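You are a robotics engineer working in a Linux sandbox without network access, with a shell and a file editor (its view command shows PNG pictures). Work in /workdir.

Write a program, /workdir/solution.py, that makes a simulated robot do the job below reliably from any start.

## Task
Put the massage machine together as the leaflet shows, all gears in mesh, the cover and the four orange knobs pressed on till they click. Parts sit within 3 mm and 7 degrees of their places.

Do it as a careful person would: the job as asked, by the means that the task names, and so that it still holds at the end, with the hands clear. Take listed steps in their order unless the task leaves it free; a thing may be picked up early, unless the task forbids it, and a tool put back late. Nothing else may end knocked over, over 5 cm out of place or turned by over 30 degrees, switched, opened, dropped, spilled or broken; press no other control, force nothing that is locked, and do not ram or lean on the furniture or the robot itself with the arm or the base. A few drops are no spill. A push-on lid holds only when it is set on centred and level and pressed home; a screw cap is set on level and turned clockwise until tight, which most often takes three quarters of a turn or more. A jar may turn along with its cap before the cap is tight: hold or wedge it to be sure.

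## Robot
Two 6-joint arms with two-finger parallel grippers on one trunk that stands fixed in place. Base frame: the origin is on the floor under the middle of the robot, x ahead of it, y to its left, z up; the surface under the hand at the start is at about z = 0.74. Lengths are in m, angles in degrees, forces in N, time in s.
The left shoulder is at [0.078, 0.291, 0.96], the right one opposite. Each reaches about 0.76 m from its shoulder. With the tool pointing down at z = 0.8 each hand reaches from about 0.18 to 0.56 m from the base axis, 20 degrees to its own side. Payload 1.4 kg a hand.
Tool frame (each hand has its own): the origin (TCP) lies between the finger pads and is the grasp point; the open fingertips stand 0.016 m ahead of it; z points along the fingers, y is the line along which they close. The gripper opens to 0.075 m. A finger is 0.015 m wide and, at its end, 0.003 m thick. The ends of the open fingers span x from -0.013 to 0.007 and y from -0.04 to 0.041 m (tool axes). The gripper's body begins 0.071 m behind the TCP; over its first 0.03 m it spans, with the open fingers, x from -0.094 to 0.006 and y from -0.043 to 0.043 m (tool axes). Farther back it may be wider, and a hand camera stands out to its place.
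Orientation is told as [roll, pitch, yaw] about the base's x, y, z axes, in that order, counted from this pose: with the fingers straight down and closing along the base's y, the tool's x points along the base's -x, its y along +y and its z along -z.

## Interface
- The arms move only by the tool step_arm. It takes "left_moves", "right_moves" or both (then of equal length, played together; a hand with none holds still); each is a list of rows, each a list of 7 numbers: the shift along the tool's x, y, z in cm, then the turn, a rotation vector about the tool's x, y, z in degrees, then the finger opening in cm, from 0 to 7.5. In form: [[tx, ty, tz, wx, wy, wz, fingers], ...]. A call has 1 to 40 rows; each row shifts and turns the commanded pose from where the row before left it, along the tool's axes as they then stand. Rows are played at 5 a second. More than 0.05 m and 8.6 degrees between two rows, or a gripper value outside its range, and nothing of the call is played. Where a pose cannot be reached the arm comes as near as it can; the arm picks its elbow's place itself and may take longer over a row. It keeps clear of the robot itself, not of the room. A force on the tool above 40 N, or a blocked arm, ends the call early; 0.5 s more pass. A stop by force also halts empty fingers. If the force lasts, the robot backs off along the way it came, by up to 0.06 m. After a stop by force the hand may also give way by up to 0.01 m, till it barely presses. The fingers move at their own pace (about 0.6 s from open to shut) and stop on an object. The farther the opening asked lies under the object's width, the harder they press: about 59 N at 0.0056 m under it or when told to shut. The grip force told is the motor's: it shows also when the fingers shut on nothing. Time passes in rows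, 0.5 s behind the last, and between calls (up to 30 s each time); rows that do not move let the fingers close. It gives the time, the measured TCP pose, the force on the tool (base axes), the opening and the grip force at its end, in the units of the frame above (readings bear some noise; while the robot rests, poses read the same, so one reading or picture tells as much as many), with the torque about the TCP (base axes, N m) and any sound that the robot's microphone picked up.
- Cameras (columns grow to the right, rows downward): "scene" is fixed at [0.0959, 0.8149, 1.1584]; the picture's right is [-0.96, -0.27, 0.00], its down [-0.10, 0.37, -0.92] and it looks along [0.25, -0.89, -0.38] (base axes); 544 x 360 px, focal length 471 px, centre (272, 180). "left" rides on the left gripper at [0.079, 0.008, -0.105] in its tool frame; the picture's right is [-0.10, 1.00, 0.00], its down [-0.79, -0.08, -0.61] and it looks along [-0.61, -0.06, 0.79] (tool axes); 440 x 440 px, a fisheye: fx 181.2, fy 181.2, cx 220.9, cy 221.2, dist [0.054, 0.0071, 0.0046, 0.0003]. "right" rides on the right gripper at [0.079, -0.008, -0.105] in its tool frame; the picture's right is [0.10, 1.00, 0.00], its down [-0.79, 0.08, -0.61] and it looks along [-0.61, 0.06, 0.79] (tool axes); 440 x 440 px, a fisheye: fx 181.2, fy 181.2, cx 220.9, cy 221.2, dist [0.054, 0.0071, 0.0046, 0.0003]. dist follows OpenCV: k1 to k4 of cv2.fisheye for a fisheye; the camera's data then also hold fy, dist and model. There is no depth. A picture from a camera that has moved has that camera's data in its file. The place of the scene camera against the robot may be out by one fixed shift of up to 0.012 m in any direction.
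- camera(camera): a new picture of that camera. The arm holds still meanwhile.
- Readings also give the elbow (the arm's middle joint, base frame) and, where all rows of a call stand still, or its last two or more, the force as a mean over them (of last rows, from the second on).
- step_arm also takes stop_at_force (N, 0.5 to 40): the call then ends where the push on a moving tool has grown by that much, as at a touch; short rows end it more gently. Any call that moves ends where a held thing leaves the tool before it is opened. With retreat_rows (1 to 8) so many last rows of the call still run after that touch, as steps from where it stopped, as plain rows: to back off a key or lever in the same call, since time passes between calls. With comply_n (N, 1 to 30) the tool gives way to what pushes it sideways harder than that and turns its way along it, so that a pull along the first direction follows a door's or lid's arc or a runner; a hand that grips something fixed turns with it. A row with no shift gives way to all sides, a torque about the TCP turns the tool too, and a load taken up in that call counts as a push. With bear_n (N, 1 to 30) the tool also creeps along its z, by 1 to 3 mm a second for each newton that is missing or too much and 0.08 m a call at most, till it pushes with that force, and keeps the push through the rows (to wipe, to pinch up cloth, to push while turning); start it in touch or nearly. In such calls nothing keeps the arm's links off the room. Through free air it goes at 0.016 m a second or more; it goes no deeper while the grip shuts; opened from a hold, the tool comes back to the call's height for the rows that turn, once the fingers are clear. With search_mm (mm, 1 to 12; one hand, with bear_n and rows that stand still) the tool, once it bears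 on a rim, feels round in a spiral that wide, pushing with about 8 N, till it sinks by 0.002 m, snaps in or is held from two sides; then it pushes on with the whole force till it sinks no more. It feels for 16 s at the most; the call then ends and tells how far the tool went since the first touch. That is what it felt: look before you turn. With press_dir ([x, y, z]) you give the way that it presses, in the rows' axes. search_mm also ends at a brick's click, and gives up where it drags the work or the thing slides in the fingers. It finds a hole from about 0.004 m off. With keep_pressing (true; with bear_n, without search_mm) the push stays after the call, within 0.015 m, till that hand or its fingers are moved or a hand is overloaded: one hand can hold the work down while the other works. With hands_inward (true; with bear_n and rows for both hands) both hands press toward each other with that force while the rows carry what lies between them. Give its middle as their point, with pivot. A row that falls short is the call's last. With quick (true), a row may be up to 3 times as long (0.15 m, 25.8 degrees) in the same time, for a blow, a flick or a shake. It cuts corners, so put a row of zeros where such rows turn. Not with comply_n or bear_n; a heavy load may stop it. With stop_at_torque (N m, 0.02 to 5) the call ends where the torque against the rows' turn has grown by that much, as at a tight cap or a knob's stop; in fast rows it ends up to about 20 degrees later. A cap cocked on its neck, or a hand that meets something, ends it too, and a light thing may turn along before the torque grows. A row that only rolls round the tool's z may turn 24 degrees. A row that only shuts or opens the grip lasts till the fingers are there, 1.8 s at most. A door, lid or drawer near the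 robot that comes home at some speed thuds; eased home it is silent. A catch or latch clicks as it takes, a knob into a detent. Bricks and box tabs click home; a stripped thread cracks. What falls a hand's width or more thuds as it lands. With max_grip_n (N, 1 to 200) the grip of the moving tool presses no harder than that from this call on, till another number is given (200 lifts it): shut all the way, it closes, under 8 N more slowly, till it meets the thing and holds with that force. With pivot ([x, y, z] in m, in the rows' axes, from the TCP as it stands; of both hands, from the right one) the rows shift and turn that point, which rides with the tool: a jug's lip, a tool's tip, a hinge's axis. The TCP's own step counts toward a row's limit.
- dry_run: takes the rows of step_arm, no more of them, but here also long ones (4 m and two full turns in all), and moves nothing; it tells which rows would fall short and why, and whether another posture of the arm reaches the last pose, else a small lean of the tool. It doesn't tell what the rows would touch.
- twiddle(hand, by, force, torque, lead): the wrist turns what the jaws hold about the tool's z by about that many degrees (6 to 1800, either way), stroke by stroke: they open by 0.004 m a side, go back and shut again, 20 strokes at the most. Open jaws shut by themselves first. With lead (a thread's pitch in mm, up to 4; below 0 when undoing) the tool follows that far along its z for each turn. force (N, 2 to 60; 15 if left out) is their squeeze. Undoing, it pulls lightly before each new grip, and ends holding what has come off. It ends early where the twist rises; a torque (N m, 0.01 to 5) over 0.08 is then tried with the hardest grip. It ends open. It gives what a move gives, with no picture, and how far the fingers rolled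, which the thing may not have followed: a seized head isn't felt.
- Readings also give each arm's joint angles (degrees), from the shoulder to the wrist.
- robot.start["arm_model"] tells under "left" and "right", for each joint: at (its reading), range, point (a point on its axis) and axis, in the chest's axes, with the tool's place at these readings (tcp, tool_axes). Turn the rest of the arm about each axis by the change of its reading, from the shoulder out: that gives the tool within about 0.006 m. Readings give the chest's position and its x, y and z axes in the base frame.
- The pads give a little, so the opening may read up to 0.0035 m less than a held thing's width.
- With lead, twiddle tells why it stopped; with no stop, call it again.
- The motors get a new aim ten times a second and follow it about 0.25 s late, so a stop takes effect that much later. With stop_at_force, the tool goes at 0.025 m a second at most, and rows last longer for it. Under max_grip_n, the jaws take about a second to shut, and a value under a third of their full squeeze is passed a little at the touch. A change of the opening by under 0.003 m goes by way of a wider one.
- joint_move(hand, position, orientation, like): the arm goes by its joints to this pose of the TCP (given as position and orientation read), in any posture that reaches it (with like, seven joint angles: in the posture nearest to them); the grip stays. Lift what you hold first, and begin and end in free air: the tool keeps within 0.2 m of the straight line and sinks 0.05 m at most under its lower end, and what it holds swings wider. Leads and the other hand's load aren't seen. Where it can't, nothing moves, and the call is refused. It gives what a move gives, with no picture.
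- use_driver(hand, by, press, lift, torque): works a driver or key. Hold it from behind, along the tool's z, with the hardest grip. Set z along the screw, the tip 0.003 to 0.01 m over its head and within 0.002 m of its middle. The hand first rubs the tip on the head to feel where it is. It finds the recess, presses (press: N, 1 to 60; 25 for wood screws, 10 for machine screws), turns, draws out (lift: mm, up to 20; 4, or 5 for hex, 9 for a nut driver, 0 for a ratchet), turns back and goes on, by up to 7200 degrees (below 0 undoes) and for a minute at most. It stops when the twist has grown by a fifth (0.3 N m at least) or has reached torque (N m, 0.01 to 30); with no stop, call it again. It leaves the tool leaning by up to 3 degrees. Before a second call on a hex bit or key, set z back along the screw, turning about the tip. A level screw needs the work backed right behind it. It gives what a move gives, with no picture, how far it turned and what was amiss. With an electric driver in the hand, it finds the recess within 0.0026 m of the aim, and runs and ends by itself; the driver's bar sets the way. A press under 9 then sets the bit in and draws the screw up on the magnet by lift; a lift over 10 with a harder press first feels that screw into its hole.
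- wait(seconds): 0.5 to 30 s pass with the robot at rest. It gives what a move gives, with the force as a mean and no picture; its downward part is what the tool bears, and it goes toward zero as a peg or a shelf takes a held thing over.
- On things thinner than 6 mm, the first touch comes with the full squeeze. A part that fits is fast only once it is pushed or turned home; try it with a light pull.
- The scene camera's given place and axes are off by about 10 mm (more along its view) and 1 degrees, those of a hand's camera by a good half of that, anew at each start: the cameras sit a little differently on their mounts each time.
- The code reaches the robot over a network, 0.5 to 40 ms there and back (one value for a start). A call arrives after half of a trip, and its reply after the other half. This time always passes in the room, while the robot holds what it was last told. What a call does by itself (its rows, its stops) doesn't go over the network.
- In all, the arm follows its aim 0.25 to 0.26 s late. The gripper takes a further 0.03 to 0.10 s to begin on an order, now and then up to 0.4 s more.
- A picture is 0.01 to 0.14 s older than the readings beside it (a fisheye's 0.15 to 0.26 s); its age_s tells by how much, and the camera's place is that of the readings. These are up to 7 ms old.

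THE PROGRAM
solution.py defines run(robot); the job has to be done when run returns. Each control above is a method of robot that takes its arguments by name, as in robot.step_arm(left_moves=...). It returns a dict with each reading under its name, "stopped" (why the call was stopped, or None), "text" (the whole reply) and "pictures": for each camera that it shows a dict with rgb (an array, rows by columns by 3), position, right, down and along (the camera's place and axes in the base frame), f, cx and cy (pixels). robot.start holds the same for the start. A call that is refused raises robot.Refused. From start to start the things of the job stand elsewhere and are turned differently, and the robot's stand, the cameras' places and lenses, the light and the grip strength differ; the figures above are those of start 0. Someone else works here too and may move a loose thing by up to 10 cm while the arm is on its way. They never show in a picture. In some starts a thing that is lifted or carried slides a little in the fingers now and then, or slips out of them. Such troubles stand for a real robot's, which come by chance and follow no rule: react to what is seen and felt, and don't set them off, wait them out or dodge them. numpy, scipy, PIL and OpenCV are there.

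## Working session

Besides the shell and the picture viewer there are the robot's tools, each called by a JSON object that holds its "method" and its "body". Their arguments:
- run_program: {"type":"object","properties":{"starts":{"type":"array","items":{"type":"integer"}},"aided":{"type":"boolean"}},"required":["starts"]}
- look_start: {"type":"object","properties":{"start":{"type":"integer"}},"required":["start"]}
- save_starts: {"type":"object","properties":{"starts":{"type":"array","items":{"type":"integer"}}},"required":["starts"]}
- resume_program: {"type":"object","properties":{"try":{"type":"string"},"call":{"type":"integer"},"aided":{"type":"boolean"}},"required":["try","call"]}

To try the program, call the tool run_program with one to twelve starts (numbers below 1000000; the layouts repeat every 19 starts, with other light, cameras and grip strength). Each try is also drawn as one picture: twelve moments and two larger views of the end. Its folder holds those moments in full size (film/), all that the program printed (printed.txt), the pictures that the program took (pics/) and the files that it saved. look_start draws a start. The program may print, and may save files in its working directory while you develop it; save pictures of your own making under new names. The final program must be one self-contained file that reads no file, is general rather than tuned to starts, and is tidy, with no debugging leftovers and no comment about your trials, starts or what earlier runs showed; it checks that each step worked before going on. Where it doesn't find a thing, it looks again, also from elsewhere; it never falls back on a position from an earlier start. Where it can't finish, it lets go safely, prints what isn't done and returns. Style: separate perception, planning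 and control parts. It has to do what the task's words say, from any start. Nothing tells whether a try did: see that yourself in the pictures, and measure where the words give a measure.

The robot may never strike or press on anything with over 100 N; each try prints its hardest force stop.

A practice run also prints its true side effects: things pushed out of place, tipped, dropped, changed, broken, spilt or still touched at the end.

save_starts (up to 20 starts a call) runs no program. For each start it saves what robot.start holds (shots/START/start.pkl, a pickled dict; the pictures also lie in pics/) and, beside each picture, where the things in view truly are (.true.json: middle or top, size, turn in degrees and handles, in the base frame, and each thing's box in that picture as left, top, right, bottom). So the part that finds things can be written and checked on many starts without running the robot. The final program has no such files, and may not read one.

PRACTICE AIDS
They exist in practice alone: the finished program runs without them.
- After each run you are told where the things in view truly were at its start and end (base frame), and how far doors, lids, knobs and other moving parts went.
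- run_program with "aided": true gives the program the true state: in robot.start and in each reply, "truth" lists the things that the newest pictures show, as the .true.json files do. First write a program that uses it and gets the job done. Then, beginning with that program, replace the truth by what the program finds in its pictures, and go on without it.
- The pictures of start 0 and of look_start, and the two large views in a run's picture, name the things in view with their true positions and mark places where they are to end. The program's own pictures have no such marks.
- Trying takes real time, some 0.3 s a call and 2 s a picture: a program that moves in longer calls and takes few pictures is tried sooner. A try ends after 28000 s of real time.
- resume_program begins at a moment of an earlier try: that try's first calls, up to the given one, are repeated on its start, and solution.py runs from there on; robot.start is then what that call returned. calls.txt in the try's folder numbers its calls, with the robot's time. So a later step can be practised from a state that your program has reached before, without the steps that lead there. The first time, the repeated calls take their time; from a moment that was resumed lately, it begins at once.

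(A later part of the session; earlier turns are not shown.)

```bash
cd /workdir; cat src/25_solids.py src/35_finding.py
```

```text
# ----------------------------------------------------------------------------
# Perception: solids made of upright prisms, and which of their edges show
# ----------------------------------------------------------------------------
def circle(radius, centre=(0, 0), count=32):
    return arc(centre, radius, 0, count, STEP)[0][:, :2]


def oblong(a, b, radius=0.0, pieces=(8, 8)):
    """Outline of a rectangle with half sides a and b and round corners."""
    outline = []
    for turn, (u, v) in enumerate(((a, b), (b, a), (a, b), (b, a))):
        side = np.linspace((u, radius - v), (u, v - radius), pieces[turn % 2], endpoint=False)
        if radius:
            angles = np.linspace(0, np.pi / 2, 4 if radius > 3 else 1, endpoint=False)
            side = np.vstack([side, (u - radius, v - radius) + radius * np.c_[np.cos(angles), np.sin(angles)]])
        outline.append(side @ rot_z(turn * np.pi / 2)[:2, :2].T)
    return np.vstack(outline)


def cog(teeth, root, tip, foot, crest):
    """Outline of a gear with a tooth on the x axis; foot and crest are the tooth's half widths."""
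    flank = np.linspace((np.sqrt(root ** 2 - foot ** 2), -foot), (tip, -crest), 3)
    tooth = np.vstack([flank, flank[::-1] * (1, -1)])
    return np.vstack([tooth @ rot_z(2 * np.pi * k / teeth)[:2, :2].T for k in range(teeth)])


class Prism:
    """`look` is how its outline looks against other things, `crease` how it looks against its own solid."""

    def __init__(self, outline, low, high, look=STEP, crease=STEP, sides=True):
        self.outline, self.low, self.high = outline, low, high
        self.look, self.crease, self.sides = look, crease, sides

    def at(self, z, outline=None):
        outline = self.outline if outline is None else outline
        return np.c_[outline, np.full(len(outline), z)]

    def edges(self, eye):
        """Points, tangents, whether each is turned to the eye, and whether it is part of the prism's outline."""
        ahead = np.roll(self.outline, -1, 0)
        middles, tangents = (self.outline + ahead) / 2, self.at(0, unit(ahead - self.outline))
        turned = facing((self.at(self.low, middles), tangents), eye)
        flips = np.sign(np.roll(turned, 1)) - np.sign(turned)
        always = np.ones(len(middles), bool)
        top, foot = np.sign(eye[2] - np.array([self.high, self.low]))
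        rows = [(self.at(self.high, middles), top * tangents, always, top * turned < 0.05),
                (self.at(self.low, middles), foot * tangents, (turned > 0.08) | (foot < 0), foot * turned > 0)]
        if self.sides:
            upright = np.outer(np.where(flips > 0, 1, -1), (0, 0, 1))
            steep = np.hypot(*eye[:2]) > 0.15 * eye[2]
            rows += [(self.at(self.low + u * (self.high - self.low)), upright, (flips != 0) & steep, always)
                     for u in (0.2, 0.4, 0.6, 0.8)]
        return join(rows)


class Solid:
    """A part's shape. Called with the eye's place, it gives the edges that show from there."""

    CELL = 0.25

    def __init__(self, *prisms, marks=()):
        self.prisms, self.marks = prisms, marks
        self.height = max(p.high for p in prisms)
        self.radius = max(np.linalg.norm(p.outline, axis=1).max() for p in prisms)
        self.base = prisms[0].at(0)
        self.half = int(self.radius / self.CELL) + 3
        self.relief = np.full((2 * self.half + 1,) * 2, -1.0, np.float32)
        for p in sorted(prisms, key=lambda p: p.high):
            corners = np.rint((p.outline / self.CELL + self.half) * 16).astype(np.int32)
            cv2.fillPoly(self.relief, [corners], float(p.high), shift=4)
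        self.relief = cv2.erode(self.relief, np.ones((3, 3)))

    def _blocked(self, points, towards, steps):
        path = points[:, None] + steps[:, None] * towards[:, None]
        cells = np.clip(np.rint(path[..., :2] / self.CELL).astype(int) + self.half, 0, 2 * self.half)
        return ((self.relief[cells[..., 1], cells[..., 0]] > path[..., 2]) & (path[..., 2] > 0)).any(1)

    def all_edges(self, eye):
        rows, steps = [], np.geomspace(0.8, 1.6 * self.height, 24)
        for prism in self.prisms:
            points, tangents, turned, outer = prism.edges(eye)
            view = unit(eye - points)
            outward = unit(np.cross(tangents, view) + 1e-9)
            free = outer & ~self._blocked(points + 0.6 * outward, -view, steps)
            kinds = np.where(free, prism.look, prism.crease)
            rows.append((points, tangents, kinds, turned & (kinds != NONE)))
        rows += [(*mark, np.ones(len(mark[0]), bool)) for mark in self.marks]
        points, tangents, kinds, shown = join(rows)
        shown[shown] = ~self._blocked(points[shown], unit(eye - points[shown]), steps)
        return points, tangents, kinds, shown

    def __call__(self, eye):
        *curve, shown = self.all_edges(eye)
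        return only(curve, shown)

    def hulls(self):
        return [np.vstack([p.at(p.low), p.at(p.high)]) for p in self.prisms]


class Ball(Solid):
    """A ball with a flat foot."""

    def __init__(self, radius, centre, look):
        levels = centre + radius * np.array([0.45, 0.75, 0.92, 1.0])
        super().__init__(*[Prism(circle(radius * u, count=16), 0, z) for u, z in zip((1, 0.89, 0.66, 0.39), levels)])
        self.centre, self.look = np.array([0, 0, centre]), look

    def all_edges(self, eye):
        distance = np.linalg.norm(eye - self.centre)
        view = unit(eye - self.centre)
        u = unit(np.cross((0.6, 0.8, 0), view))
        axes = np.array([u, np.cross(view, u), view])
        points, tangents, kinds = arc((0, 0), self.radius * np.sqrt(1 - (self.radius / distance) ** 2),
                                      self.radius ** 2 / distance, 60, self.look)
        points = points @ axes + self.centre
        return points, tangents @ axes, kinds, points[:, 2] > 0.3


class Lying(Solid):
    """A round solid on its side, with its top toward x; `origin` is a height on its axis."""

    def __init__(self, solid, origin):
        half = solid.height / 2
        super().__init__(Prism(oblong(half, solid.radius) + (half - origin, 0), 0, 2 * solid.radius))
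        self.solid, self.foot = solid, pose(rot_y(90 * DEG), (-origin, 0, solid.radius))
        self.base = apply(self.foot, solid.base)

    def all_edges(self, eye):
        points, tangents, kinds, shown = self.solid.all_edges(apply(inv(self.foot), eye))
        return apply(self.foot, points), tangents @ self.foot[:3, :3].T, kinds, shown
# ----------------------------------------------------------------------------
# Perception: finding the loose parts and the leaflet
# ----------------------------------------------------------------------------
MAP_CELL = 2.0


class TopView:
    """A picture redrawn on a level grid of points, in logarithms of colour."""

    def __init__(self, picture, points):
        pixels, steepness = picture.pixels(points), picture.steepness(points)
        self.shown = (picture.shows(pixels) & (steepness > 0.4)).astype(np.float32)
        self.weight = cv2.blur(self.shown, (11, 11)) ** 2 * steepness ** 4
        self.colour = np.log(np.maximum(picture.sample(pixels), 0) + 8)
        self.grey = self.colour.mean(-1)

    def ring_mean(self, values, inner, outer, waves=0):
        """Mean of the values on a ring round each cell, or the size of a wave that runs round the ring."""
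        steps = np.arange(-np.ceil(outer / MAP_CELL), np.ceil(outer / MAP_CELL) + 1) * MAP_CELL
        offsets = steps + 1j * steps[:, None]
        ring = ((np.abs(offsets) >= inner) & (np.abs(offsets) <= outer)) * np.exp(1j * waves * np.angle(offsets))

        def total(image, kernel):
            return cv2.filter2D(image.astype(np.float32), -1, kernel, borderType=cv2.BORDER_CONSTANT)

        covered = np.maximum(total(self.shown, np.abs(ring)), 0.6 * np.abs(ring).sum())
        mean = total(values * self.shown, ring.real) / covered
        return np.hypot(mean, total(values * self.shown, ring.imag) / covered) if waves else mean


def by_colour(red, blue, width, inner, outer, gain=1):
    def spot(view):
        tint = view.colour[..., ::2] - view.colour[..., 1:2]
        alike = np.exp(-0.5 * ((tint - (red, blue)) ** 2).sum(-1) / width ** 2)
        return gain * (view.ring_mean(alike, 0, inner) - view.ring_mean(alike, outer, outer + 6))
    return spot


def by_darkness(view):
    blurred = cv2.GaussianBlur(view.grey, (0, 0), 1)
    darker = np.clip((cv2.dilate(blurred * view.shown, np.ones((41, 41))) - view.grey - 0.35) / 0.4, 0, 1)
    tint = np.abs(view.colour[..., 0] - view.colour[..., 2])
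    return view.ring_mean(darker * (tint < 0.35), 12, 40) - view.ring_mean(darker, 48, 54)


def by_teeth(view):
    fine = np.clip(view.grey - cv2.GaussianBlur(view.grey, (0, 0), 2), -0.12, 0.12)
    return 65 * view.ring_mean(fine, 27, 32, 24)


@dataclasses.dataclass(eq=False)
class Kind:
    """A sort of part, and how it is found. A part that has fallen over is another kind of the same name."""

    name: str
    count: int
    solid: Solid
    period: float  # it looks the same after a turn by this much
    spot: object  # marks it in a top view ...
    level: float  # ... that is drawn at this height over its foot
    shrink: float  # by this share it looks smaller than its solid
    usual: float  # this share of its edges shows in a fair picture
    turns: tuple = (0,)  # its turn is sought from these degrees first ...
    fine_turns: tuple = (0,)  # ... and from these once its place is known

    def match(self, fit):
        return fit.share(least=40) / self.usual

    def fit(self, picture, place, spread, size_doubt=0.04, passes=NARROW):
        """Fits the shape near a place in the base frame; `size_doubt` tells how well its size gives its distance."""
        ray = np.r_[apply(inv(place), picture.pose[:3, 3]) - (0, 0, self.level), 0, 0, 0]
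        prior, doubt = inv(picture.pose) @ place @ nudge(-self.shrink * ray), covariance(spread)
        loose = doubt + np.outer(ray, ray) * size_doubt ** 2
        fit = fit_edges(picture, prior, self.solid, loose, passes)
        fit.place = place @ nudge(doubt @ np.linalg.solve(loose, change(prior, fit.seen)))
        return fit

    def agreement(self, pictures, place):
        """How well the shape at this place matches all the pictures together."""
        fits = [self.fit(picture, place, (3, 3, 1, 0.006, 0.006, 0.08)) for picture in pictures]
        return sum(fit.found.sum() for fit in fits) / max(sum(fit.count for fit in fits), 40) / self.usual

    def seek(self, picture, place):
        """Fits the shape in any turn, near a place on the table."""
        rough = WIDE if len(self.turns) > 6 else NARROW
        for moves, passes in (([pose(rot_z(a * DEG)) for a in self.turns], rough),
                              ([shift(*at) for at in ((0, 0), *circle(9, count=6))], rough),
                              ([pose(rot_z(a * DEG)) for a in self.fine_turns], NARROW)):
            fits = [self.fit(picture, upright(place) @ move, ON_TABLE, passes=passes) for move in moves]
            fit = max(fits, key=lambda f: f.score)
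            place = fit.place
        return fit


BATTERY = Kind("battery", 1, Solid(Prism(oblong(25.6, 10.6, 0, (10, 22)), 0.3, 33.6, COOL)),
               period=180 * DEG, spot=by_colour(-0.44, 0.5, 0.2, 28, 44, 2), level=20, shrink=0.016, usual=0.78,
               turns=tuple(range(-90, 90, 15)))
MOTOR = Kind("motor", 1, Solid(Prism(circle(16, count=48), 0, 18.5),
                               Prism(cog(10, 10, 14.4, 2.1, 0.95), 19, 29, WARM, sides=False),
                               Prism(circle(7, count=24), 29, 39.7, WARM)),
             period=36 * DEG, spot=by_colour(0.3, -1.1, 0.33, 8, 24), level=27, shrink=0.032, usual=0.65,
             turns=(-12, 0, 12))
FALLEN = Kind("motor", 1, Lying(Solid(Prism(circle(16), 0, 18.5, GREY), Prism(circle(13.5), 19, 29, WARM, WARM),
                                      Prism(circle(7, count=16), 29, 39.7, WARM, NONE)), 27),
              period=360 * DEG, spot=by_colour(0.3, -1.1, 0.33, 8, 24, 2), level=16, shrink=0.02, usual=0.58,
              turns=tuple(range(0, 360, 20)))
IDLER = Kind("idler", 2, Solid(Prism(cog(12, 12.6, 17, 2.1, 1.3), 0, 8, RED, sides=False),
                               Prism(circle(8.1, count=24), 8, 20, RED)),
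             period=30 * DEG, spot=by_colour(0.95, -0.13, 0.28, 11, 24), level=10, shrink=0.023, usual=0.63,
             turns=(-10, 0, 10))
DRIVE = Kind("drive gear", 2, Solid(Prism(cog(24, 27.7, 32, 2.1, 1.4), 0, 8, LIGHT, LIGHT, sides=False),
                                    Prism(circle(11.1), 8, 32), Prism(oblong(6.1, 6.1, 0, (5, 5)), 32, 42)),
             period=90 * DEG, spot=by_teeth, level=8, shrink=0.025, usual=0.5, turns=(-5, 0, 5))
COVER = Kind("cover", 1, Solid(Prism(oblong(110, 75, 14.3, (24, 36)), 6.3, 9.6),
                               Prism(oblong(10.5, 49.6, 1.6, (24, 6)), 9.6, 24.3),
                               marks=[arc((s * 60.15, 0), 12.3, 9.6, 28, STEP) for s in (1, -1)]),
             period=180 * DEG, spot=None, level=9, shrink=0.006, usual=0.69)
DISC = Kind("disc", 2, Solid(Prism(circle(43.1, count=80), 0, 6, DARK), Prism(circle(11.25), 6, 21.7, DARK),
                             *[Prism(circle(4, (s * 29, 0), 12), 6, 15, STEP, LIGHT) for s in (1, -1)]),
            period=180 * DEG, spot=by_darkness, level=6, shrink=0.017, usual=0.65, fine_turns=tuple(range(0, 180, 10)))
KNOB = Kind("knob", 4, Ball(14.3, 11.4, RED),
            period=360 * DEG, spot=by_colour(0.5, -0.52, 0.17, 10, 22), level=12, shrink=0.018, usual=0.63)
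KINDS = (BATTERY, MOTOR, IDLER, DRIVE, COVER, DISC, KNOB)
ON_TABLE = (8, 8, 1.5, 0.008, 0.008, 0.3)


def upright(place):
    return flat(place[0, 3], place[1, 3], yaw_of(place))


def find_parts(pictures, kind, low, high, count):
    """Places of parts of this kind on the table between two corners, the surest first."""
    if kind is COVER:
        for picture in pictures[::-1]:
            for guess in box_places(picture, TABLE + kind.level, 4):
                fit = fit_edges(picture, inv(picture.pose) @ flat(*guess), kind.solid, ON_TABLE, WIDEST)
                if fit.share(least=200) > 0.6:
                    return [upright(picture.pose @ fit.seen)]
        return []
    axes = [np.arange(a - kind.solid.radius - 15, b + kind.solid.radius + 15, MAP_CELL) for a, b in zip(low, high)]
    points = np.stack(np.meshgrid(*axes, TABLE + kind.level), -1)[:, :, 0]
    views = [TopView(picture, points) for picture in pictures]
    signs = np.array([cv2.GaussianBlur(view.weight * np.maximum(kind.spot(view), 0), (0, 0), 1) for view in views])
    marks = signs.sum(0) / (sum(view.weight for view in views) + 0.1)
    inside = ((points[..., :2] > low) & (points[..., :2] < high)).all(-1)
    peaks = np.argwhere((marks == cv2.dilate(marks, np.ones((13, 13)))) & (marks > 0.2) & inside)
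    found, demand = [], min(0.46, 0.89 / len(pictures) ** 0.25)  # a faint mark tells more where many pictures agree
    for r, c in sorted(peaks, key=lambda cell: -marks[tuple(cell)])[:count + 3]:
        fits = [kind.seek(pictures[i], flat(*points[r, c, :2])) for i in np.argsort(-signs[:, r, c])[:3]]
        fit = max(fits, key=kind.match)
        if kind.match(fit) > max(0.54, demand / np.sqrt(marks[r, c])):
            found.append((sum(map(kind.match, fits + [fit])) * np.sqrt(marks[r, c]), upright(fit.place)))
    return [place for _, place in sorted(found, key=lambda f: -f[0])[:count]]


def box_places(picture, z, count):
    """Places at which the picture shows a rectangle of the housing's size at this height."""
    cell, found = 4.0, []
    grid = np.stack(np.meshgrid(*[np.arange(-130, 131) * cell] * 2), -1)
    for yaw in np.radians(np.arange(-90, 90, 6)):
        points = np.concatenate([grid @ rot_z(yaw)[:2, :2].T + (420, -60), np.full(grid.shape[:2] + (1,), z)], -1)
        pixels = picture.pixels(points)
        shown = cv2.erode(picture.shows(pixels).astype(np.uint8), np.ones((3, 3)))
        image = np.log(np.maximum(picture.sample(pixels), 0) + 15)
        dx, dy = (np.linalg.norm(cv2.Sobel(image, cv2.CV_32F, *d), axis=-1) for d in ((1, 0), (0, 1)))
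        ends = cv2.dilate(cv2.blur(np.clip(dx - 2 * dy, 0, 0.6) * shown, (1, 29)), np.ones((1, 7)))
        sides = cv2.dilate(cv2.blur(np.clip(dy - 2 * dx, 0, 0.6) * shown, (47, 1)), np.ones((7, 1)))
        score = sum(np.sqrt(np.abs(np.roll(ends, s * 27, 1))) + np.sqrt(np.abs(np.roll(sides, s * 18, 0)))
                    for s in (1, -1))
        for r, c in np.argwhere((score == cv2.dilate(score, np.ones((15, 15)))) & (score > 0.8)):
            found.append((score[r, c], *points[r, c, :2], yaw))
    places = []
    for _, x, y, yaw in sorted(found, reverse=True):
        if len(places) < count and all(np.hypot(x - a, y - b) > 20 or abs(wrap(yaw - c, np.pi)) > 0.15
                                       for a, b, c in places):
            places.append((x, y, yaw))
    return places


def leaflet_points(foot, across, up):
    """Points on the leaflet's sloping face."""
    across, up = np.broadcast_arrays(across, up)
    return apply(foot, np.stack([up * np.cos(60 * DEG), across, up * np.sin(60 * DEG)], -1))


def find_leaflet(pictures):
    """Pose of the middle of the leaflet's foot: there its print looks the same from all sides."""
    across = np.arange(-440, 441, 5.0)

    def agreement(x, yaw):
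        points = leaflet_points(flat(x, 0, yaw), across, np.arange(15, 240, 5.0)[:, None])
        prints, shown = [], []
        for picture in pictures:
            pixels = picture.pixels(points)
            grey = np.log(np.maximum(picture.sample(pixels), 0).mean(-1) + 15)
            shown.append(picture.shows(pixels))
            detail = cv2.GaussianBlur(grey, (0, 0), 1) - cv2.GaussianBlur(grey, (0, 0), 4)
            prints.append(np.clip(detail, -0.15, 0.15) * shown[-1])
        shared = (np.sum(prints, 0) ** 2 - np.sum(np.square(prints), 0)) / np.maximum(np.sum(shown, 0), 3) ** 2
        windows = np.convolve(np.sqrt(np.maximum(shared.mean(0), 0)), np.ones(81), "same")
        return windows.max(), x, yaw, across[windows.argmax()]

    best = max(agreement(x, yaw) for x in np.arange(480, 800, 20) for yaw in (-8 * DEG, 0, 8 * DEG))
    for step in (10, 5):
        best = max(agreement(best[1] + i * step, best[2] + j * step * 0.4 * DEG)
                   for i, j in itertools.product((-1, 0, 1), repeat=2))
    return flat(best[1], 0, best[2]) @ shift(y=best[3] + 10)


def find_platform(pictures):
    """Pose of the front of the robot's platform, from its outline against what lies below."""
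    def contrast(x, yaw):
        front, total = flat(x, 0, yaw, 0), 0
        for picture in pictures:
            z = PLATFORM[int(picture.pose[0, 3] < x)]
            points = apply(front, [[(side, y, z) for y in range(-400, 401, 10)] for side in (-1.5, 1.5)])
            pixels = picture.pixels(points)
            grey = np.log(np.maximum(picture.sample(pixels), 0).mean(-1) + 15)
            total += (np.clip(grey[1] - grey[0], -0.3, 0.3) * picture.shows(pixels).all(0)).sum()
        return total, x, yaw

    _, x, yaw = max(contrast(x, yaw) for x in np.arange(140, 186, 1.5) for yaw in np.radians(np.arange(-2, 2.1, 0.5)))
    return flat(x, 0, yaw, 0)
```

```bash
cd /workdir; cat src/50_planning.py
```

```text
# ----------------------------------------------------------------------------
# Planning: where each part belongs, how to hold it and which way to go
# ----------------------------------------------------------------------------
POISE = 15  # the open hand takes a last look this high over its grasp


class Grip:
    """A way to hold a kind of part.

    `width` lies between the fingers, which come down wider by `spare`; `tip` is the fingertips' height
    over the part's foot, and `yaws` are the hand's turns against the part. A hand that comes down
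    turned on by `skew` turns the part that far as it shuts. The hand holds the part so far `along` its
    x, at a point that lies `back` of the fingertips' axis.
    """

    def __init__(self, width, tip, yaws=range(0, 360, 15), spare=20, skew=0, back=0, along=0):
        self.width, self.tip, self.yaws, self.skew, self.back = width, tip, np.radians(yaws), skew * DEG, back
        self.wide, self.ajar, self.along = width + spare, width + 7, along
        self.cost = 10 * abs(self.skew) + back / 2

    def fits(self, opening):
        """Whether the reading of the shut fingers, whose pads give a little, tells of this hold."""
        return abs(opening + 1 - self.width) < 3

    def tool(self, yaw, lean):
        """The tool's pose in the part's axes. Leaning fingers hold with a corner, so they reach further on."""
        slant = abs(np.sin(lean))
        tips = rot_z(yaw) @ (9 * np.sin(lean) * slant, 0, self.tip + 7.5 * slant) + (self.along, 0, 0)
        return tool_pose(tips, yaw, lean) @ shift(self.back, 0, -16)


GRIPS = {BATTERY: [Grip(22, 17, (0, 180)), Grip(52, 17, (90, 270)),
                   *[Grip(22, 17, (0, 180), 36, skew) for skew in (-35, -20, 20, 35)]],
         MOTOR: [Grip(14, 31, spare=9.5)], IDLER: [Grip(16, 10, spare=9.5)], DRIVE: [Grip(22, 13)],
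         FALLEN: [Grip(32, 4, (0, 180), along=-13), Grip(32, 10, (0, 180), 10, along=-13)],
         COVER: [Grip(21, 10.5, (90, 270))], KNOB: [Grip(28.6, 5.5), Grip(28.6, 9.5, back=3)],
         DISC: [Grip(22.5, 8.5, [a + b for a in (0, 180) for b in range(-45, 46, 15)])]}
DEPTH = {BATTERY: 11.5, MOTOR: 11.5, IDLER: 12, DRIVE: 12, COVER: 7, DISC: 10, KNOB: 8}  # from first touch to home
TEETH = {MOTOR: 10, IDLER: 12, DRIVE: 24}
LEANS = np.radians([0, 10, 20, 30, 40, 50, -4, -8, -16, -24])


class Seat:
    """A part's place in the housing as the leaflet shows it; `mate` is the seat that it meshes with or sits on."""

    def __init__(self, kind, x, y, z, yaw=0.0, mate=None):
        self.kind, self.drawn, self.mate = kind, flat(x, y, yaw * DEG, z), mate
        self.part, self.done = None, False

    def goal(self):
        """The place, adapted to how the mate truly sits."""
        if self.mate is None or self.mate.part is None:
            return self.drawn
        mate, yaw = self.mate.part.place, yaw_of(self.drawn)
        if self.kind is KNOB:
            return mate @ inv(self.mate.drawn) @ self.drawn
        if self.kind is DISC:
            return self.drawn @ pose(rot_z(wrap(yaw_of(mate) - yaw, DRIVE.period)))
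        own, other = TEETH[self.kind], TEETH[self.mate.kind]
        way = np.arctan2(*(self.drawn - self.mate.drawn)[1::-1, 3])
        meshed = way + np.pi + (np.pi - other * (yaw_of(mate) - way)) / own
        return self.drawn @ pose(rot_z(wrap(meshed - yaw, 2 * np.pi / own)))


def alike(kind, place):
    """The place in all turns in which a part looks the same."""
    step = 15 * DEG if kind is KNOB else kind.period
    return [place @ pose(rot_z(k * step)) for k in range(round(2 * np.pi / step))]


def leaflet_steps():
    """The seats in the leaflet's order; those of one step may be filled in any order."""
    motor = Seat(MOTOR, *MOTOR_RING, 6.6, 18)
    idler = Seat(IDLER, POSTS[1], 0, 27.2, 15, motor)
    idlers = [idler, Seat(IDLER, POSTS[2], 0, 27.2, 0, idler)]
    drives = [Seat(DRIVE, POSTS[0], 0, 27.2, 0, idlers[0]), Seat(DRIVE, POSTS[3], 0, 27.2, 7.5, idlers[1])]
    discs = [Seat(DISC, POSTS[0], 0, 58.2, 0, drives[0]), Seat(DISC, POSTS[3], 0, 58.2, 97.5, drives[1])]
    knobs = [Seat(KNOB, *apply(disc.drawn, (x, 0, 7.5)), mate=disc) for disc in discs for x in (-29, 29)]
    return [[Seat(BATTERY, 0, -42.75, 6.6)], [motor], idlers[:1], idlers[1:], drives, [Seat(COVER, 0, 0, 43.7)],
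            discs, knobs]


def hand_points(opening):
    """Points on the gripper, its camera and the wrist, in the tool's axes."""
    edges = np.linspace(FINGER, np.roll(FINGER, -1, 0), 8, endpoint=False).reshape(-1, 3)
    thick = np.interp(edges[:, 2], (-62, -52, -29, -6, 16), (26, 23, 14.3, 7.1, 2.9))
    thick *= np.clip(1 + edges[:, 0] / 80, 0, 1)
    finger = np.vstack([edges * (1, 0, 1), np.c_[edges[:, 0], thick, edges[:, 2]]])
    points = [(finger + (0, opening / 2, 0)) * (1, s, 1) for s in (1, -1)]
    points += [Prism(oblong(50, 45, 0, (6, 6)) - (44, 0), 0, 0).at(z) for z in (-66, -100)]
    points += [Prism(oblong(25, 85, 0, (8, 3)) - (40, 0), 0, 0).at(z) for z in (-105, -135)]
    points += [Prism(circle(45, (-44, 0), 12), 0, 0).at(z) for z in (-135, -170, -210)]
    points += [[(x, y, z) for x, z in ((88, -97), (68, -112), (106, -117), (86, -133)) for y in (-22, 0, 22)]]
    return np.vstack(points + [np.linspace((0, 0, -115), (70, 0, -105), 6)])


class Relief:
    """Heights of all that a hand must keep clear of, grown by several margins."""

    CELL, CORNER = 2.0, np.array([40, -720])
    MARGINS, COSTS = (2, 4, 8, 16), (np.inf, 3, 1, 0.3)

    def __init__(self, scene, but=None):
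        heights = np.zeros((720, 450), np.float32)
        inner = oblong(106, 71, 11, (2, 2))[::-1]
        wall = np.vstack([HOUSING_BOX.outline, HOUSING_BOX.outline[:1], inner, inner[:1]])
        tops = [Prism(wall, 0, 0).at(50)] + [Prism(circle(6, (x, 0), 8), 0, 0).at(39) for x in POSTS]
        tops = [apply(scene.housing, top) for top in tops]
        for parts, frame in ((scene.loose, np.eye(4)), (scene.mounted, scene.housing)):
            tops += [apply(frame @ part.place, prism.at(prism.high))
                     for part in parts if part is not but for prism in part.kind.solid.prisms]
        tops += [Prism(circle(62, shoulder_of(hand)[:2]), 0, 0).at(TABLE + 400) for hand in SIDE]
        for up in np.arange(0, 310, 5):
            strip = leaflet_points(scene.leaflet, np.array([-220, 220]), up + 5) - scene.leaflet[:3, 0] * 6
            tops.append(np.vstack([strip, strip[::-1] + scene.leaflet[:3, 0] * 60]))
        for top in sorted(tops, key=lambda top: top[0, 2]):
            corners = np.rint((top[:, :2] - self.CORNER) / self.CELL * 16).astype(np.int32)
            cv2.fillPoly(heights, [corners], float(top[0, 2] - TABLE), shift=4)
        heights[:, 0] = 400
        self.to_platform, self.grown = inv(scene.platform), []
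        for margin in self.MARGINS:
            size = 2 * int(margin / self.CELL) + 1
            grown = cv2.dilate(heights, cv2.getStructuringElement(cv2.MORPH_ELLIPSE, (size, size)))
            self.grown.append(grown + np.where(grown > 0, margin / 2, 1))

    def crowding(self, points):
        cells = np.clip(np.rint((points[:, :2] - self.CORNER) / self.CELL).astype(int), 0, (449, 719))
        ahead, _, z = apply(self.to_platform, points).T
        gap = np.hypot(np.maximum(ahead, 0), z - np.clip(z, *PLATFORM)).min()
        return next((cost for margin, cost, grown in zip(self.MARGINS, self.COSTS, self.grown)
                     if gap < margin or (z - TABLE < grown[cells[:, 1], cells[:, 0]]).any()), 0)


class Plan:
    """A hand's way of taking a part to a seat, or first to one of some `stops` on the table."""

    def __init__(self, cost, part, hand, grip, yaw, lean, stops=None):
        self.cost, self.part, self.hand, self.grip, self.lean, self.stops = cost, part, hand, grip, lean, stops
        self.heading = yaw_of(part.place) + yaw + grip.skew
        self.seat = self.origin = self.hold = None

    def is_like(self, other):
        return (self.hand, self.grip) == (other.hand, other.grip) and abs(wrap(self.heading - other.heading)) < 20 * DEG

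    def held(self):
        """The part's place in the tool's axes, with the hand's heading kept as far as the grip allows."""
        yaw = self.heading - self.grip.skew - yaw_of(self.part.place)
        return inv(self.grip.tool(min(self.grip.yaws, key=lambda allowed: abs(wrap(allowed - yaw))), self.lean))

    def grasp(self):
        """The tool's pose for the part's latest place."""
        return self.part.place @ pose(rot_z(self.grip.skew)) @ inv(self.held())


class Planner:
    def __init__(self, scene):
        self.scene, self.calibration = scene, scene.calibration

    def room(self, hand, tool):
        return joint_room(self.calibration.joints(hand, tool, 3))

    def pose_cost(self, hand, tool, points, relief, rise=35):
        """How awkward it is to come down to this pose."""
        cost = relief.crowding(apply(tool, points))
        if cost == np.inf:
            return cost
        room = self.room(hand, tool)
        if room > 3 * DEG:
            room = min(room, self.room(hand, shift(z=rise) @ tool))
        return cost + max(0, 3 - room / (7 * DEG)) if room > 3 * DEG else np.inf

    def plans(self, part, goals, lean_cost):
        """All ways of carrying a part to one of these goals in the base frame, the best first."""
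        relief, plans = Relief(self.scene, part), []
        unturned = flat(*goals[0][:2, 3], 0, goals[0][2, 3])
        for grip, hand, lean in itertools.product(GRIPS[part.kind], SIDE, LEANS):
            wide, ajar = hand_points(grip.wide), hand_points(grip.ajar)

            @functools.cache
            def put_cost(step):
                return self.pose_cost(hand, unturned @ grip.tool(step * 5 * DEG, lean), ajar, relief)

            for yaw in grip.yaws:
                cost = self.pose_cost(hand, part.place @ grip.tool(yaw + grip.skew, lean), wide, relief)
                if cost < np.inf:
                    cost += min(put_cost(round(wrap(yaw_of(goal) + yaw) / (5 * DEG))) for goal in goals)
                    cost += lean_cost * lean ** 2 + (lean < 0) + grip.cost
                    plans.append(Plan(cost, part, hand, grip, yaw, lean))
        return sorted((plan for plan in plans if plan.cost < np.inf), key=lambda plan: plan.cost)

    def can_take(self, part):
        relief, grip = Relief(self.scene, part), GRIPS[part.kind][0]
        points = hand_points(grip.wide)
        return any(self.pose_cost(hand, part.place @ grip.tool(yaw, lean), points, relief) < 3
                   for lean, hand, yaw in itertools.product(LEANS, SIDE, grip.yaws))

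    def righting(self, part):
        """Ways of raising a fallen part so far, where it lies, that it drops onto its foot."""
        relief, grip, solid = Relief(self.scene, part), GRIPS[part.kind][0], part.kind.solid
        raised = pose(rot_y(35 * DEG), (0, 0, 0.6 * solid.foot[2, 3])) @ inv(solid.foot)
        stops = [part.place @ shift(grip.along) @ pose(rot_z(yaw * DEG)) @ raised for yaw in range(0, 360, 30)]
        points, plans = hand_points(grip.wide), []
        for hand, yaw, lean in itertools.product(SIDE, grip.yaws, LEANS):
            cost = self.pose_cost(hand, part.place @ grip.tool(yaw, lean), points, relief)
            if cost < np.inf:
                cost += min(self.pose_cost(hand, stop @ grip.tool(yaw, lean), points, relief) for stop in stops)
                plans.append(Plan(cost, part, hand, grip, yaw, lean, stops))
        return sorted((plan for plan in plans if plan.cost < np.inf), key=lambda plan: plan.cost)

    def to_seat(self, part, seat):
        goals = alike(part.kind, self.scene.housing @ seat.goal())
        plans = self.righting(part) if part.kind is FALLEN else self.plans(part, goals, 10)
        for plan in plans:
            plan.seat = seat
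        return plans

    def free_spots(self, part):
        """Places on the table, amid those where things have stood, with room round them."""
        relief = Relief(self.scene, part)
        hull = cv2.convexHull(np.float32(self.scene.footing))
        grid = [np.array(at) for at in itertools.product(range(200, 660, 12), range(-400, 400, 12))
                if cv2.pointPolygonTest(hull, at, True) > 0.5 * part.kind.solid.radius]
        for room in (14, 4):
            ring = np.vstack([circle(r, count=40) for r in np.linspace(0, part.kind.solid.radius + room, 6)])
            spots = [at for at in grid if relief.crowding(np.c_[ring + at, np.full(len(ring), TABLE + 2)]) <= 1]
            if len(spots) > 20:
                break
        return spots

    def via_table(self, part, seat, later):
        """Ways of first setting the part down where the `later` planner can take it on to the seat."""
        ends = part.place[:3, 3], (self.scene.housing @ seat.drawn)[:3, 3]
        shoulders = [min(map(shoulder_of, SIDE), key=lambda s: np.linalg.norm(s - end))[:2] for end in ends]

        def stretch(spot):
            return max(abs(np.linalg.norm(spot - shoulder) - 420) for shoulder in shoulders)

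        options, tried, place = [], [], part.place
        for spot in sorted(self.free_spots(part), key=stretch):
            if len(tried) == 6 or any(np.linalg.norm(spot - other) < 45 for other in tried):
                continue
            tried.append(spot)
            for turn in np.arange(0, part.kind.period, 45 * DEG)[:1 if part.kind is KNOB else 4]:
                part.place = stop = flat(*spot, yaw_of(self.scene.housing @ seat.drawn) + turn)
                onward = later.to_seat(part, seat)
                part.place = place
                for plan in self.plans(part, alike(part.kind, stop), 1.5)[:5] if onward else []:
                    plan.cost, plan.seat, plan.stops = plan.cost + onward[0].cost + 2, seat, alike(part.kind, stop)
                    options.append(plan)
        return options

    def ranked(self, part, seat):
        plans = self.to_seat(part, seat)
        if not plans or plans[0].cost > 4:
            plans += self.via_table(part, seat, self)
        return sorted(plans, key=lambda plan: plan.cost)

    def best_turn(self, hand, grip, held, goals):
        """Of goals in the base frame that look alike, the index of the one best reached with a part held so."""
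        relief, points = Relief(self.scene), hand_points(grip.ajar)
        for higher in (0, 4):
            tools = [shift(z=higher) @ goal @ inv(held) for goal in goals]
            costs = [self.pose_cost(hand, tool, points, relief) for tool in tools]
            rolls = [self.calibration.joints(hand, tool)[5] if cost < np.inf else 0 for tool, cost in zip(tools, costs)]
            if min(costs) < np.inf:
                return int(np.argmin(costs + 0.3 * np.square(rolls)))
        return None

    def outline(self, plan):
        """The main poses of a plan, the low ones a little too low and too near the robot."""
        grasp, held = plan.grasp(), plan.held()
        goals = plan.stops or alike(plan.part.kind, self.scene.housing @ plan.seat.goal())
        put = goals[self.best_turn(plan.hand, plan.grip, held, goals) or 0] @ inv(held)
        poses = []
        for low in (grasp, put):
            high = self.within_reach(plan.hand, shift(z=60) @ low)
            poses += [high, shift(-7, 0, -8) @ low, high]
        return poses

    def viewpoint(self, plan):
        """A pose over the part from which the camera sees it past the platform."""
        tool = shift(z=plan.part.kind.solid.height + 22) @ plan.grasp()
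        eye = apply(inv(self.scene.platform) @ tool, nominal_mount(plan.hand)[:3, 3])
        tool = self.within_reach(plan.hand, shift(x=max(0, 10 - eye[0])) @ tool)
        relief, points = Relief(self.scene), hand_points(plan.grip.wide)
        rise = next((z for z in range(0, 80, 10) if relief.crowding(apply(shift(z=z) @ tool, points)) < 1), 0)
        return self.within_reach(plan.hand, shift(z=rise) @ tool)

    def release_opening(self, arm, grip):
        relief = Relief(self.scene)
        openings = np.linspace(grip.wide, grip.ajar, 4)
        return min(openings, key=lambda width: max(1, relief.crowding(apply(arm.tool, hand_points(width)))))

    def within_reach(self, hand, tool, radius=700):
        """The pose, drawn toward the shoulder as far as is needed."""
        away = (tool[:3, 3] - shoulder_of(hand)) * (1, 1, 0)
        distance = np.linalg.norm(away)
        for new in np.arange(min(distance, radius), 100, -5):
            drawn = pose(at=away * (new / distance - 1)) @ tool
            if self.room(hand, drawn) > 3 * DEG:
                return drawn
        return tool

    def route(self, arm, target):
        """Poses to pass on the way to a target: up, across and down."""
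        points = hand_points(max(arm.opening, arm.asked_opening))
        if arm.load:
            points = np.vstack([points] + arm.load.hulls())
        relief, start, best = Relief(self.scene), arm.tool, (np.inf, None)
        for height, radius in itertools.product((45, 75, 105, 140, 190), (700, 440, 360)):
            a, b = (shift(z=max(0, TABLE + height - apply(end, points)[:, 2].min())) @ end for end in (start, target))
            way = [self.within_reach(arm.hand, *stop) for stop in ((a,), (a, radius), (b, radius), (b,))]
            stations = [self.calibration.joints(arm.hand, tool) for tool in way]
            if min(joint_room(q) for q in stations) < 0:
                continue
            passed = np.vstack([np.linspace(p, q, 3 + int(np.abs(q - p).max() / (2.5 * DEG)))
                                for p, q in itertools.pairwise(stations)])
            crowding = relief.crowding(np.vstack([apply(self.calibration.tool(arm.hand, q), points) for q in passed]))
            if best[1] is None or crowding < best[0]:
                best = (crowding, way)
            if crowding == 0:
                break
        return (best[1] or []) + [target]
```

```bash
cd /workdir; cat src/64_hands.py src/70_job.py
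```

```text
# ----------------------------------------------------------------------------
# Control: looking round, and picking up and setting down parts
# ----------------------------------------------------------------------------
SURVEY = ((40, 50, 930, 20, 0), (-20, 170, 890, -25, 0), (60, 330, 900, -20, 15), (130, 170, 890, 15, 25),
          (110, 0, 880, 35, 20), (10, -40, 860, -30, 5))  # ahead of and beside the machine, height, yaw, lean
SCATTER = (30, 30, 15, 15, 8)  # how far a repeated survey strays from these


class Hands:
    """Both hands at work in the scene, one at a time; the other waits at its side."""

    def __init__(self, robot, scene, planner):
        self.scene, self.planner = scene, planner
        self.rig = Rig(robot, scene.calibration)
        self.arms, self.parked = self.rig.arms, set()
        self.random = np.random.default_rng(0)

    def look(self, arm, search=False):
        """Takes a picture and learns from the machine in it. Gives the picture and whether the machine was seen."""
        picture = arm.picture()
        clear = picture.without(arm.load.hulls(arm.tool)) if arm.load else picture
        seen = self.scene.track_machine(clear, arm) or (search and self.scene.search_machine(clear, arm))
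        picture.pose = self.scene.calibration.camera(arm.hand, arm.q, arm.play)
        return picture, seen

    def go(self, arm, target):
        arm.move(*(self.planner.route(arm, target) if self.scene.leaflet is not None else [target]))

    def park(self, arm):
        if arm.hand not in self.parked:
            self.go(arm, tool_pose((270, 420 * SIDE[arm.hand], 950)))
            self.parked.add(arm.hand)

    def make_way(self, arm):
        for other in self.arms.values():
            if other is not arm:
                self.park(other)

    def travel(self, arm, target):
        self.make_way(arm)
        self.parked.discard(arm.hand)
        self.go(arm, target)

    def rise(self, arm, height):
        arm.straight(self.planner.within_reach(arm.hand, shift(z=height) @ arm.tool))

    def survey(self, earlier, scatter):
        """Looks at the whole table with both hands and takes stock. Gives the views, with the earlier ones."""
        scene, views = self.scene, list(earlier)
        for arm in self.arms.values():
            views.append((self.look(arm, search=True)[0], arm.hand, arm.q, arm.play))
        for hand, arm in self.arms.items():
            arm.asked_opening = 75
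            for ahead, beside, z, yaw, lean in SURVEY + self.random.uniform(-1, 1, (6, 5)) * SCATTER * scatter:
                at = scene.housing[:3, 3] + (ahead, SIDE[hand] * beside, z - TABLE)
                azimuth = np.arctan2(*(at - shoulder_of(hand))[1::-1])
                view = tool_pose(at, azimuth + SIDE[hand] * yaw * DEG, lean * DEG)
                self.travel(arm, self.planner.within_reach(hand, view))
                views.append((self.look(arm, search=True)[0], hand, arm.q, arm.play))
        if not scene.machine_found:
            raise Lost("the housing was not found")
        for picture, *posture in views:
            picture.pose = scene.calibration.camera(*posture)
        scene.take_stock([view[0] for view in views])
        return views

    def inspect(self, plan):
        """Looks at a part from close by. Returns whether it still lies as it did when the plan was made."""
        arm, part, before = self.arms[plan.hand], plan.part, plan.part.place
        arm.asked_opening = plan.grip.wide
        self.travel(arm, self.planner.viewpoint(plan))
        picture, _ = self.look(arm)
        if self.scene.see_loose(picture, part, False):
            moved = change(before, part.place)
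            turned = 0 if part.kind in (KNOB, MOTOR, IDLER) else wrap(moved[5], part.kind.period)
            return np.linalg.norm(moved[:2]) < 12 and abs(turned) < 0.15
        if not self.scene.seek_loose(picture, part):
            raise Lost(f"the {part.kind.name} is no longer in its place")
        return False

    def pick(self, plan):
        arm, part, scene = self.arms[plan.hand], plan.part, self.scene
        if np.linalg.norm((arm.tool - plan.grasp())[:2, 3]) > 12:
            arm.straight(shift(z=(arm.tool - plan.grasp())[2, 3]) @ plan.grasp())
        arm.straight(shift(z=POISE) @ plan.grasp())
        picture, _ = self.look(arm)
        if not (scene.see_loose(picture, part, True) or scene.hides(picture, part)):
            raise Trouble(f"the {part.kind.name} is not between the fingers")
        arm.trim(shift(z=POISE) @ plan.grasp(), 2)
        for _ in range(3):
            arm.straight(plan.grasp())
            if (arm.tool - plan.grasp())[2, 3] < 2.5:
                break
        arm.trim(plan.grasp(), 2.5)
        arm.grip(0)
        if not plan.grip.fits(arm.opening):
            raise Trouble(f"the {part.kind.name} was not gripped")
        scene.loose.remove(part)
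        plan.origin = upright(part.place)
        part.place, arm.load = inv(arm.tool) @ part.place @ pose(rot_z(plan.grip.skew)), part
        scene.see_gripped(self.look(arm)[0], arm)
        plan.hold = part.place
        self.rise(arm, 30)
        if not plan.grip.fits(arm.opening):
            raise Slipped(f"the {part.kind.name} slipped out of the fingers")

    def let_go(self, plan):
        """Opens the hand and lifts it off the part."""
        arm, part = self.arms[plan.hand], plan.part
        arm.load, part.place = None, arm.tool @ part.place
        above = shift(z=part.kind.solid.height - plan.grip.tip + 16) @ arm.tool
        for _ in range(3):
            with contextlib.suppress(Slipped):
                arm.grip(self.planner.release_opening(arm, plan.grip))
                arm.straight(self.planner.within_reach(arm.hand, above))
                return

    def set_down(self, plan, stops):
        """Sets the held part on the table; one that has tipped too far to be levelled rights itself there."""
        arm, part = self.arms[plan.hand], plan.part
        stop = stops[self.planner.best_turn(arm.hand, plan.grip, plan.hold, stops) or 0]

        def gap(tool):
            return apply(tool @ part.place, part.kind.solid.base)[:, 2].min() - TABLE

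        def low_over(height):
            holds = [between(part.place, plan.hold, share) for share in (0, 0.5, 1)]
            tool = max((stop @ inv(hold) for hold in holds), key=lambda t: min(self.planner.room(arm.hand, t), DEG))
            return shift(z=height - gap(tool)) @ tool

        self.travel(arm, low_over(30))
        self.scene.see_held(self.look(arm)[0], arm)
        arm.straight(low_over(5))
        arm.bear(3 if tilt_of(arm.tool @ part.place) < 4 * DEG else 8)
        if stops is plan.stops and part.kind is not FALLEN and gap(arm.tool) > 5:
            raise Lost(f"something lies where the {part.kind.name} was to be set down")
        self.let_go(plan)
        if part.kind is FALLEN and tilt_of(part.place) > 45 * DEG:
            part.kind, part.place = MOTOR, part.place @ FALLEN.solid.foot
        part.place = upright(part.place)
        self.scene.loose.append(part)

    def give_up(self, plan):
        """Puts a part that is still held back where it was, and lifts the hand."""
        arm = self.arms[plan.hand]
        if arm.load and plan.grip.fits(arm.opening):
            self.rise(arm, 30)
            self.set_down(plan, alike(plan.part.kind, plan.origin))
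        else:
            arm.load = None
            arm.grip(plan.grip.wide)
            self.rise(arm, 45)
# ----------------------------------------------------------------------------
# The job: look round, then fetch, put in and check one part after the other
# ----------------------------------------------------------------------------
SETBACKS = 8  # so many may happen in one step of the leaflet


class Job:
    def __init__(self, robot):
        self.scene = Scene()
        self.planner = Planner(self.scene)
        self.hands = Hands(robot, self.scene, self.planner)
        self.steps = leaflet_steps()
        self.plan, self.failed = None, []

    def find_all(self):
        """Looks round, and again from elsewhere while a part is missing."""
        views = []
        for scatter in (bool(self.scene.footing), 1, 1):
            views = self.hands.survey(views, scatter)
            if not any(map(self.scene.missing, KINDS)):
                break

    def choose(self, plans, kind):
        """The best of the plans that the robot finds clear of its own body."""
        def cost(plan):
            return plan.cost + 0.3 * (plan.hand in self.hands.parked) + sum(map(plan.is_like, self.failed))

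        for plan in sorted(plans, key=cost):
            arm = self.hands.arms[plan.hand]
            self.hands.make_way(arm)
            if arm.can_pass(self.planner.outline(plan)):
                return plan
        raise Lost(f"no {kind.name} was found within reach")

    def fetch(self, kind, make_plans):
        """Takes a part to its seat, or to a stop on its way there."""
        for _ in range(4):
            plan = self.choose(make_plans(), kind)
            if self.hands.inspect(plan):
                break
        else:
            raise Trouble(f"the {kind.name} does not keep its place")
        self.plan = plan
        self.hands.pick(plan)
        if plan.stops:
            self.hands.set_down(plan, plan.stops)
        else:
            Insertion(self.hands, plan).run()
        self.plan = None

    def fill(self, seat):
        """Brings a part to the seat, by way of some stops on the table if it needs them."""
        for _ in range(5):
            if seat.part is None:
                self.fetch(seat.kind, lambda: [plan for part in self.scene.loose if part.kind.name == seat.kind.name
                                               for plan in self.planner.ranked(part, seat)[:40]])
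        if seat.part is None:
            raise Trouble(f"the {seat.kind.name} gets no nearer to its seat")

    def clear_the_way(self):
        """Moves those discs and knobs to freer spots that the finished machine would put out of reach."""
        for index in (-2, -1):
            seat = self.steps[index][0]
            ahead = [other for step in self.steps[:len(self.steps) + index + 1] for other in step
                     if other is not seat and other.part is None]
            later = Planner(self.scene.foreseen(ahead, seat.kind))
            for part in [part for part in self.scene.loose if part.kind is seat.kind]:
                ways = functools.partial(self.planner.via_table, part, seat, later)
                if not later.can_take(part) and ways():
                    self.fetch(seat.kind, ways)

    def free_hand(self):
        """Gives up the plan that a setback has interrupted."""
        if self.plan is not None:
            self.hands.give_up(self.plan)
            self.failed.append(self.plan)
            self.plan = None

    def do_step(self, seats):
        """Fills the seats of one step of the leaflet, and starts anew after a setback."""
        lost = not self.scene.machine_found
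        for setback in itertools.count():
            try:
                self.free_hand()
                if lost:
                    self.find_all()
                    lost = False
                if seats[0].kind in (DRIVE, COVER) and setback < 5:
                    self.clear_the_way()
                for seat in np.roll(seats, -setback):
                    self.fill(seat)
                break
            except Trouble as trouble:
                if setback == SETBACKS:
                    raise
                print(f"Trying again, because {trouble}.")
                lost = lost or isinstance(trouble, Lost) or setback % 3 == 2
        if not all(seat.done for seat in seats):
            raise Trouble(f"a {seats[0].kind.name} cannot be pressed home")

    def withdraw(self):
        """Lets go of what is still held, and takes both hands away."""
        for action in (self.free_hand, *[functools.partial(self.hands.park, arm) for arm in self.hands.arms.values()]):
            try:
                action()
            except Trouble as trouble:
                print(f"Could not withdraw fully, because {trouble}.")

    def left_to_do(self):
        return [seat.kind.name for seats in self.steps for seat in seats if not seat.done]


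def run(robot):
    job = Job(robot)
    try:
        for seats in job.steps:
            job.do_step(seats)
    except Trouble as trouble:
        print(f"Stopped, because {trouble}. Not in place: {', '.join(job.left_to_do())}.")
    finally:
        job.withdraw()
```

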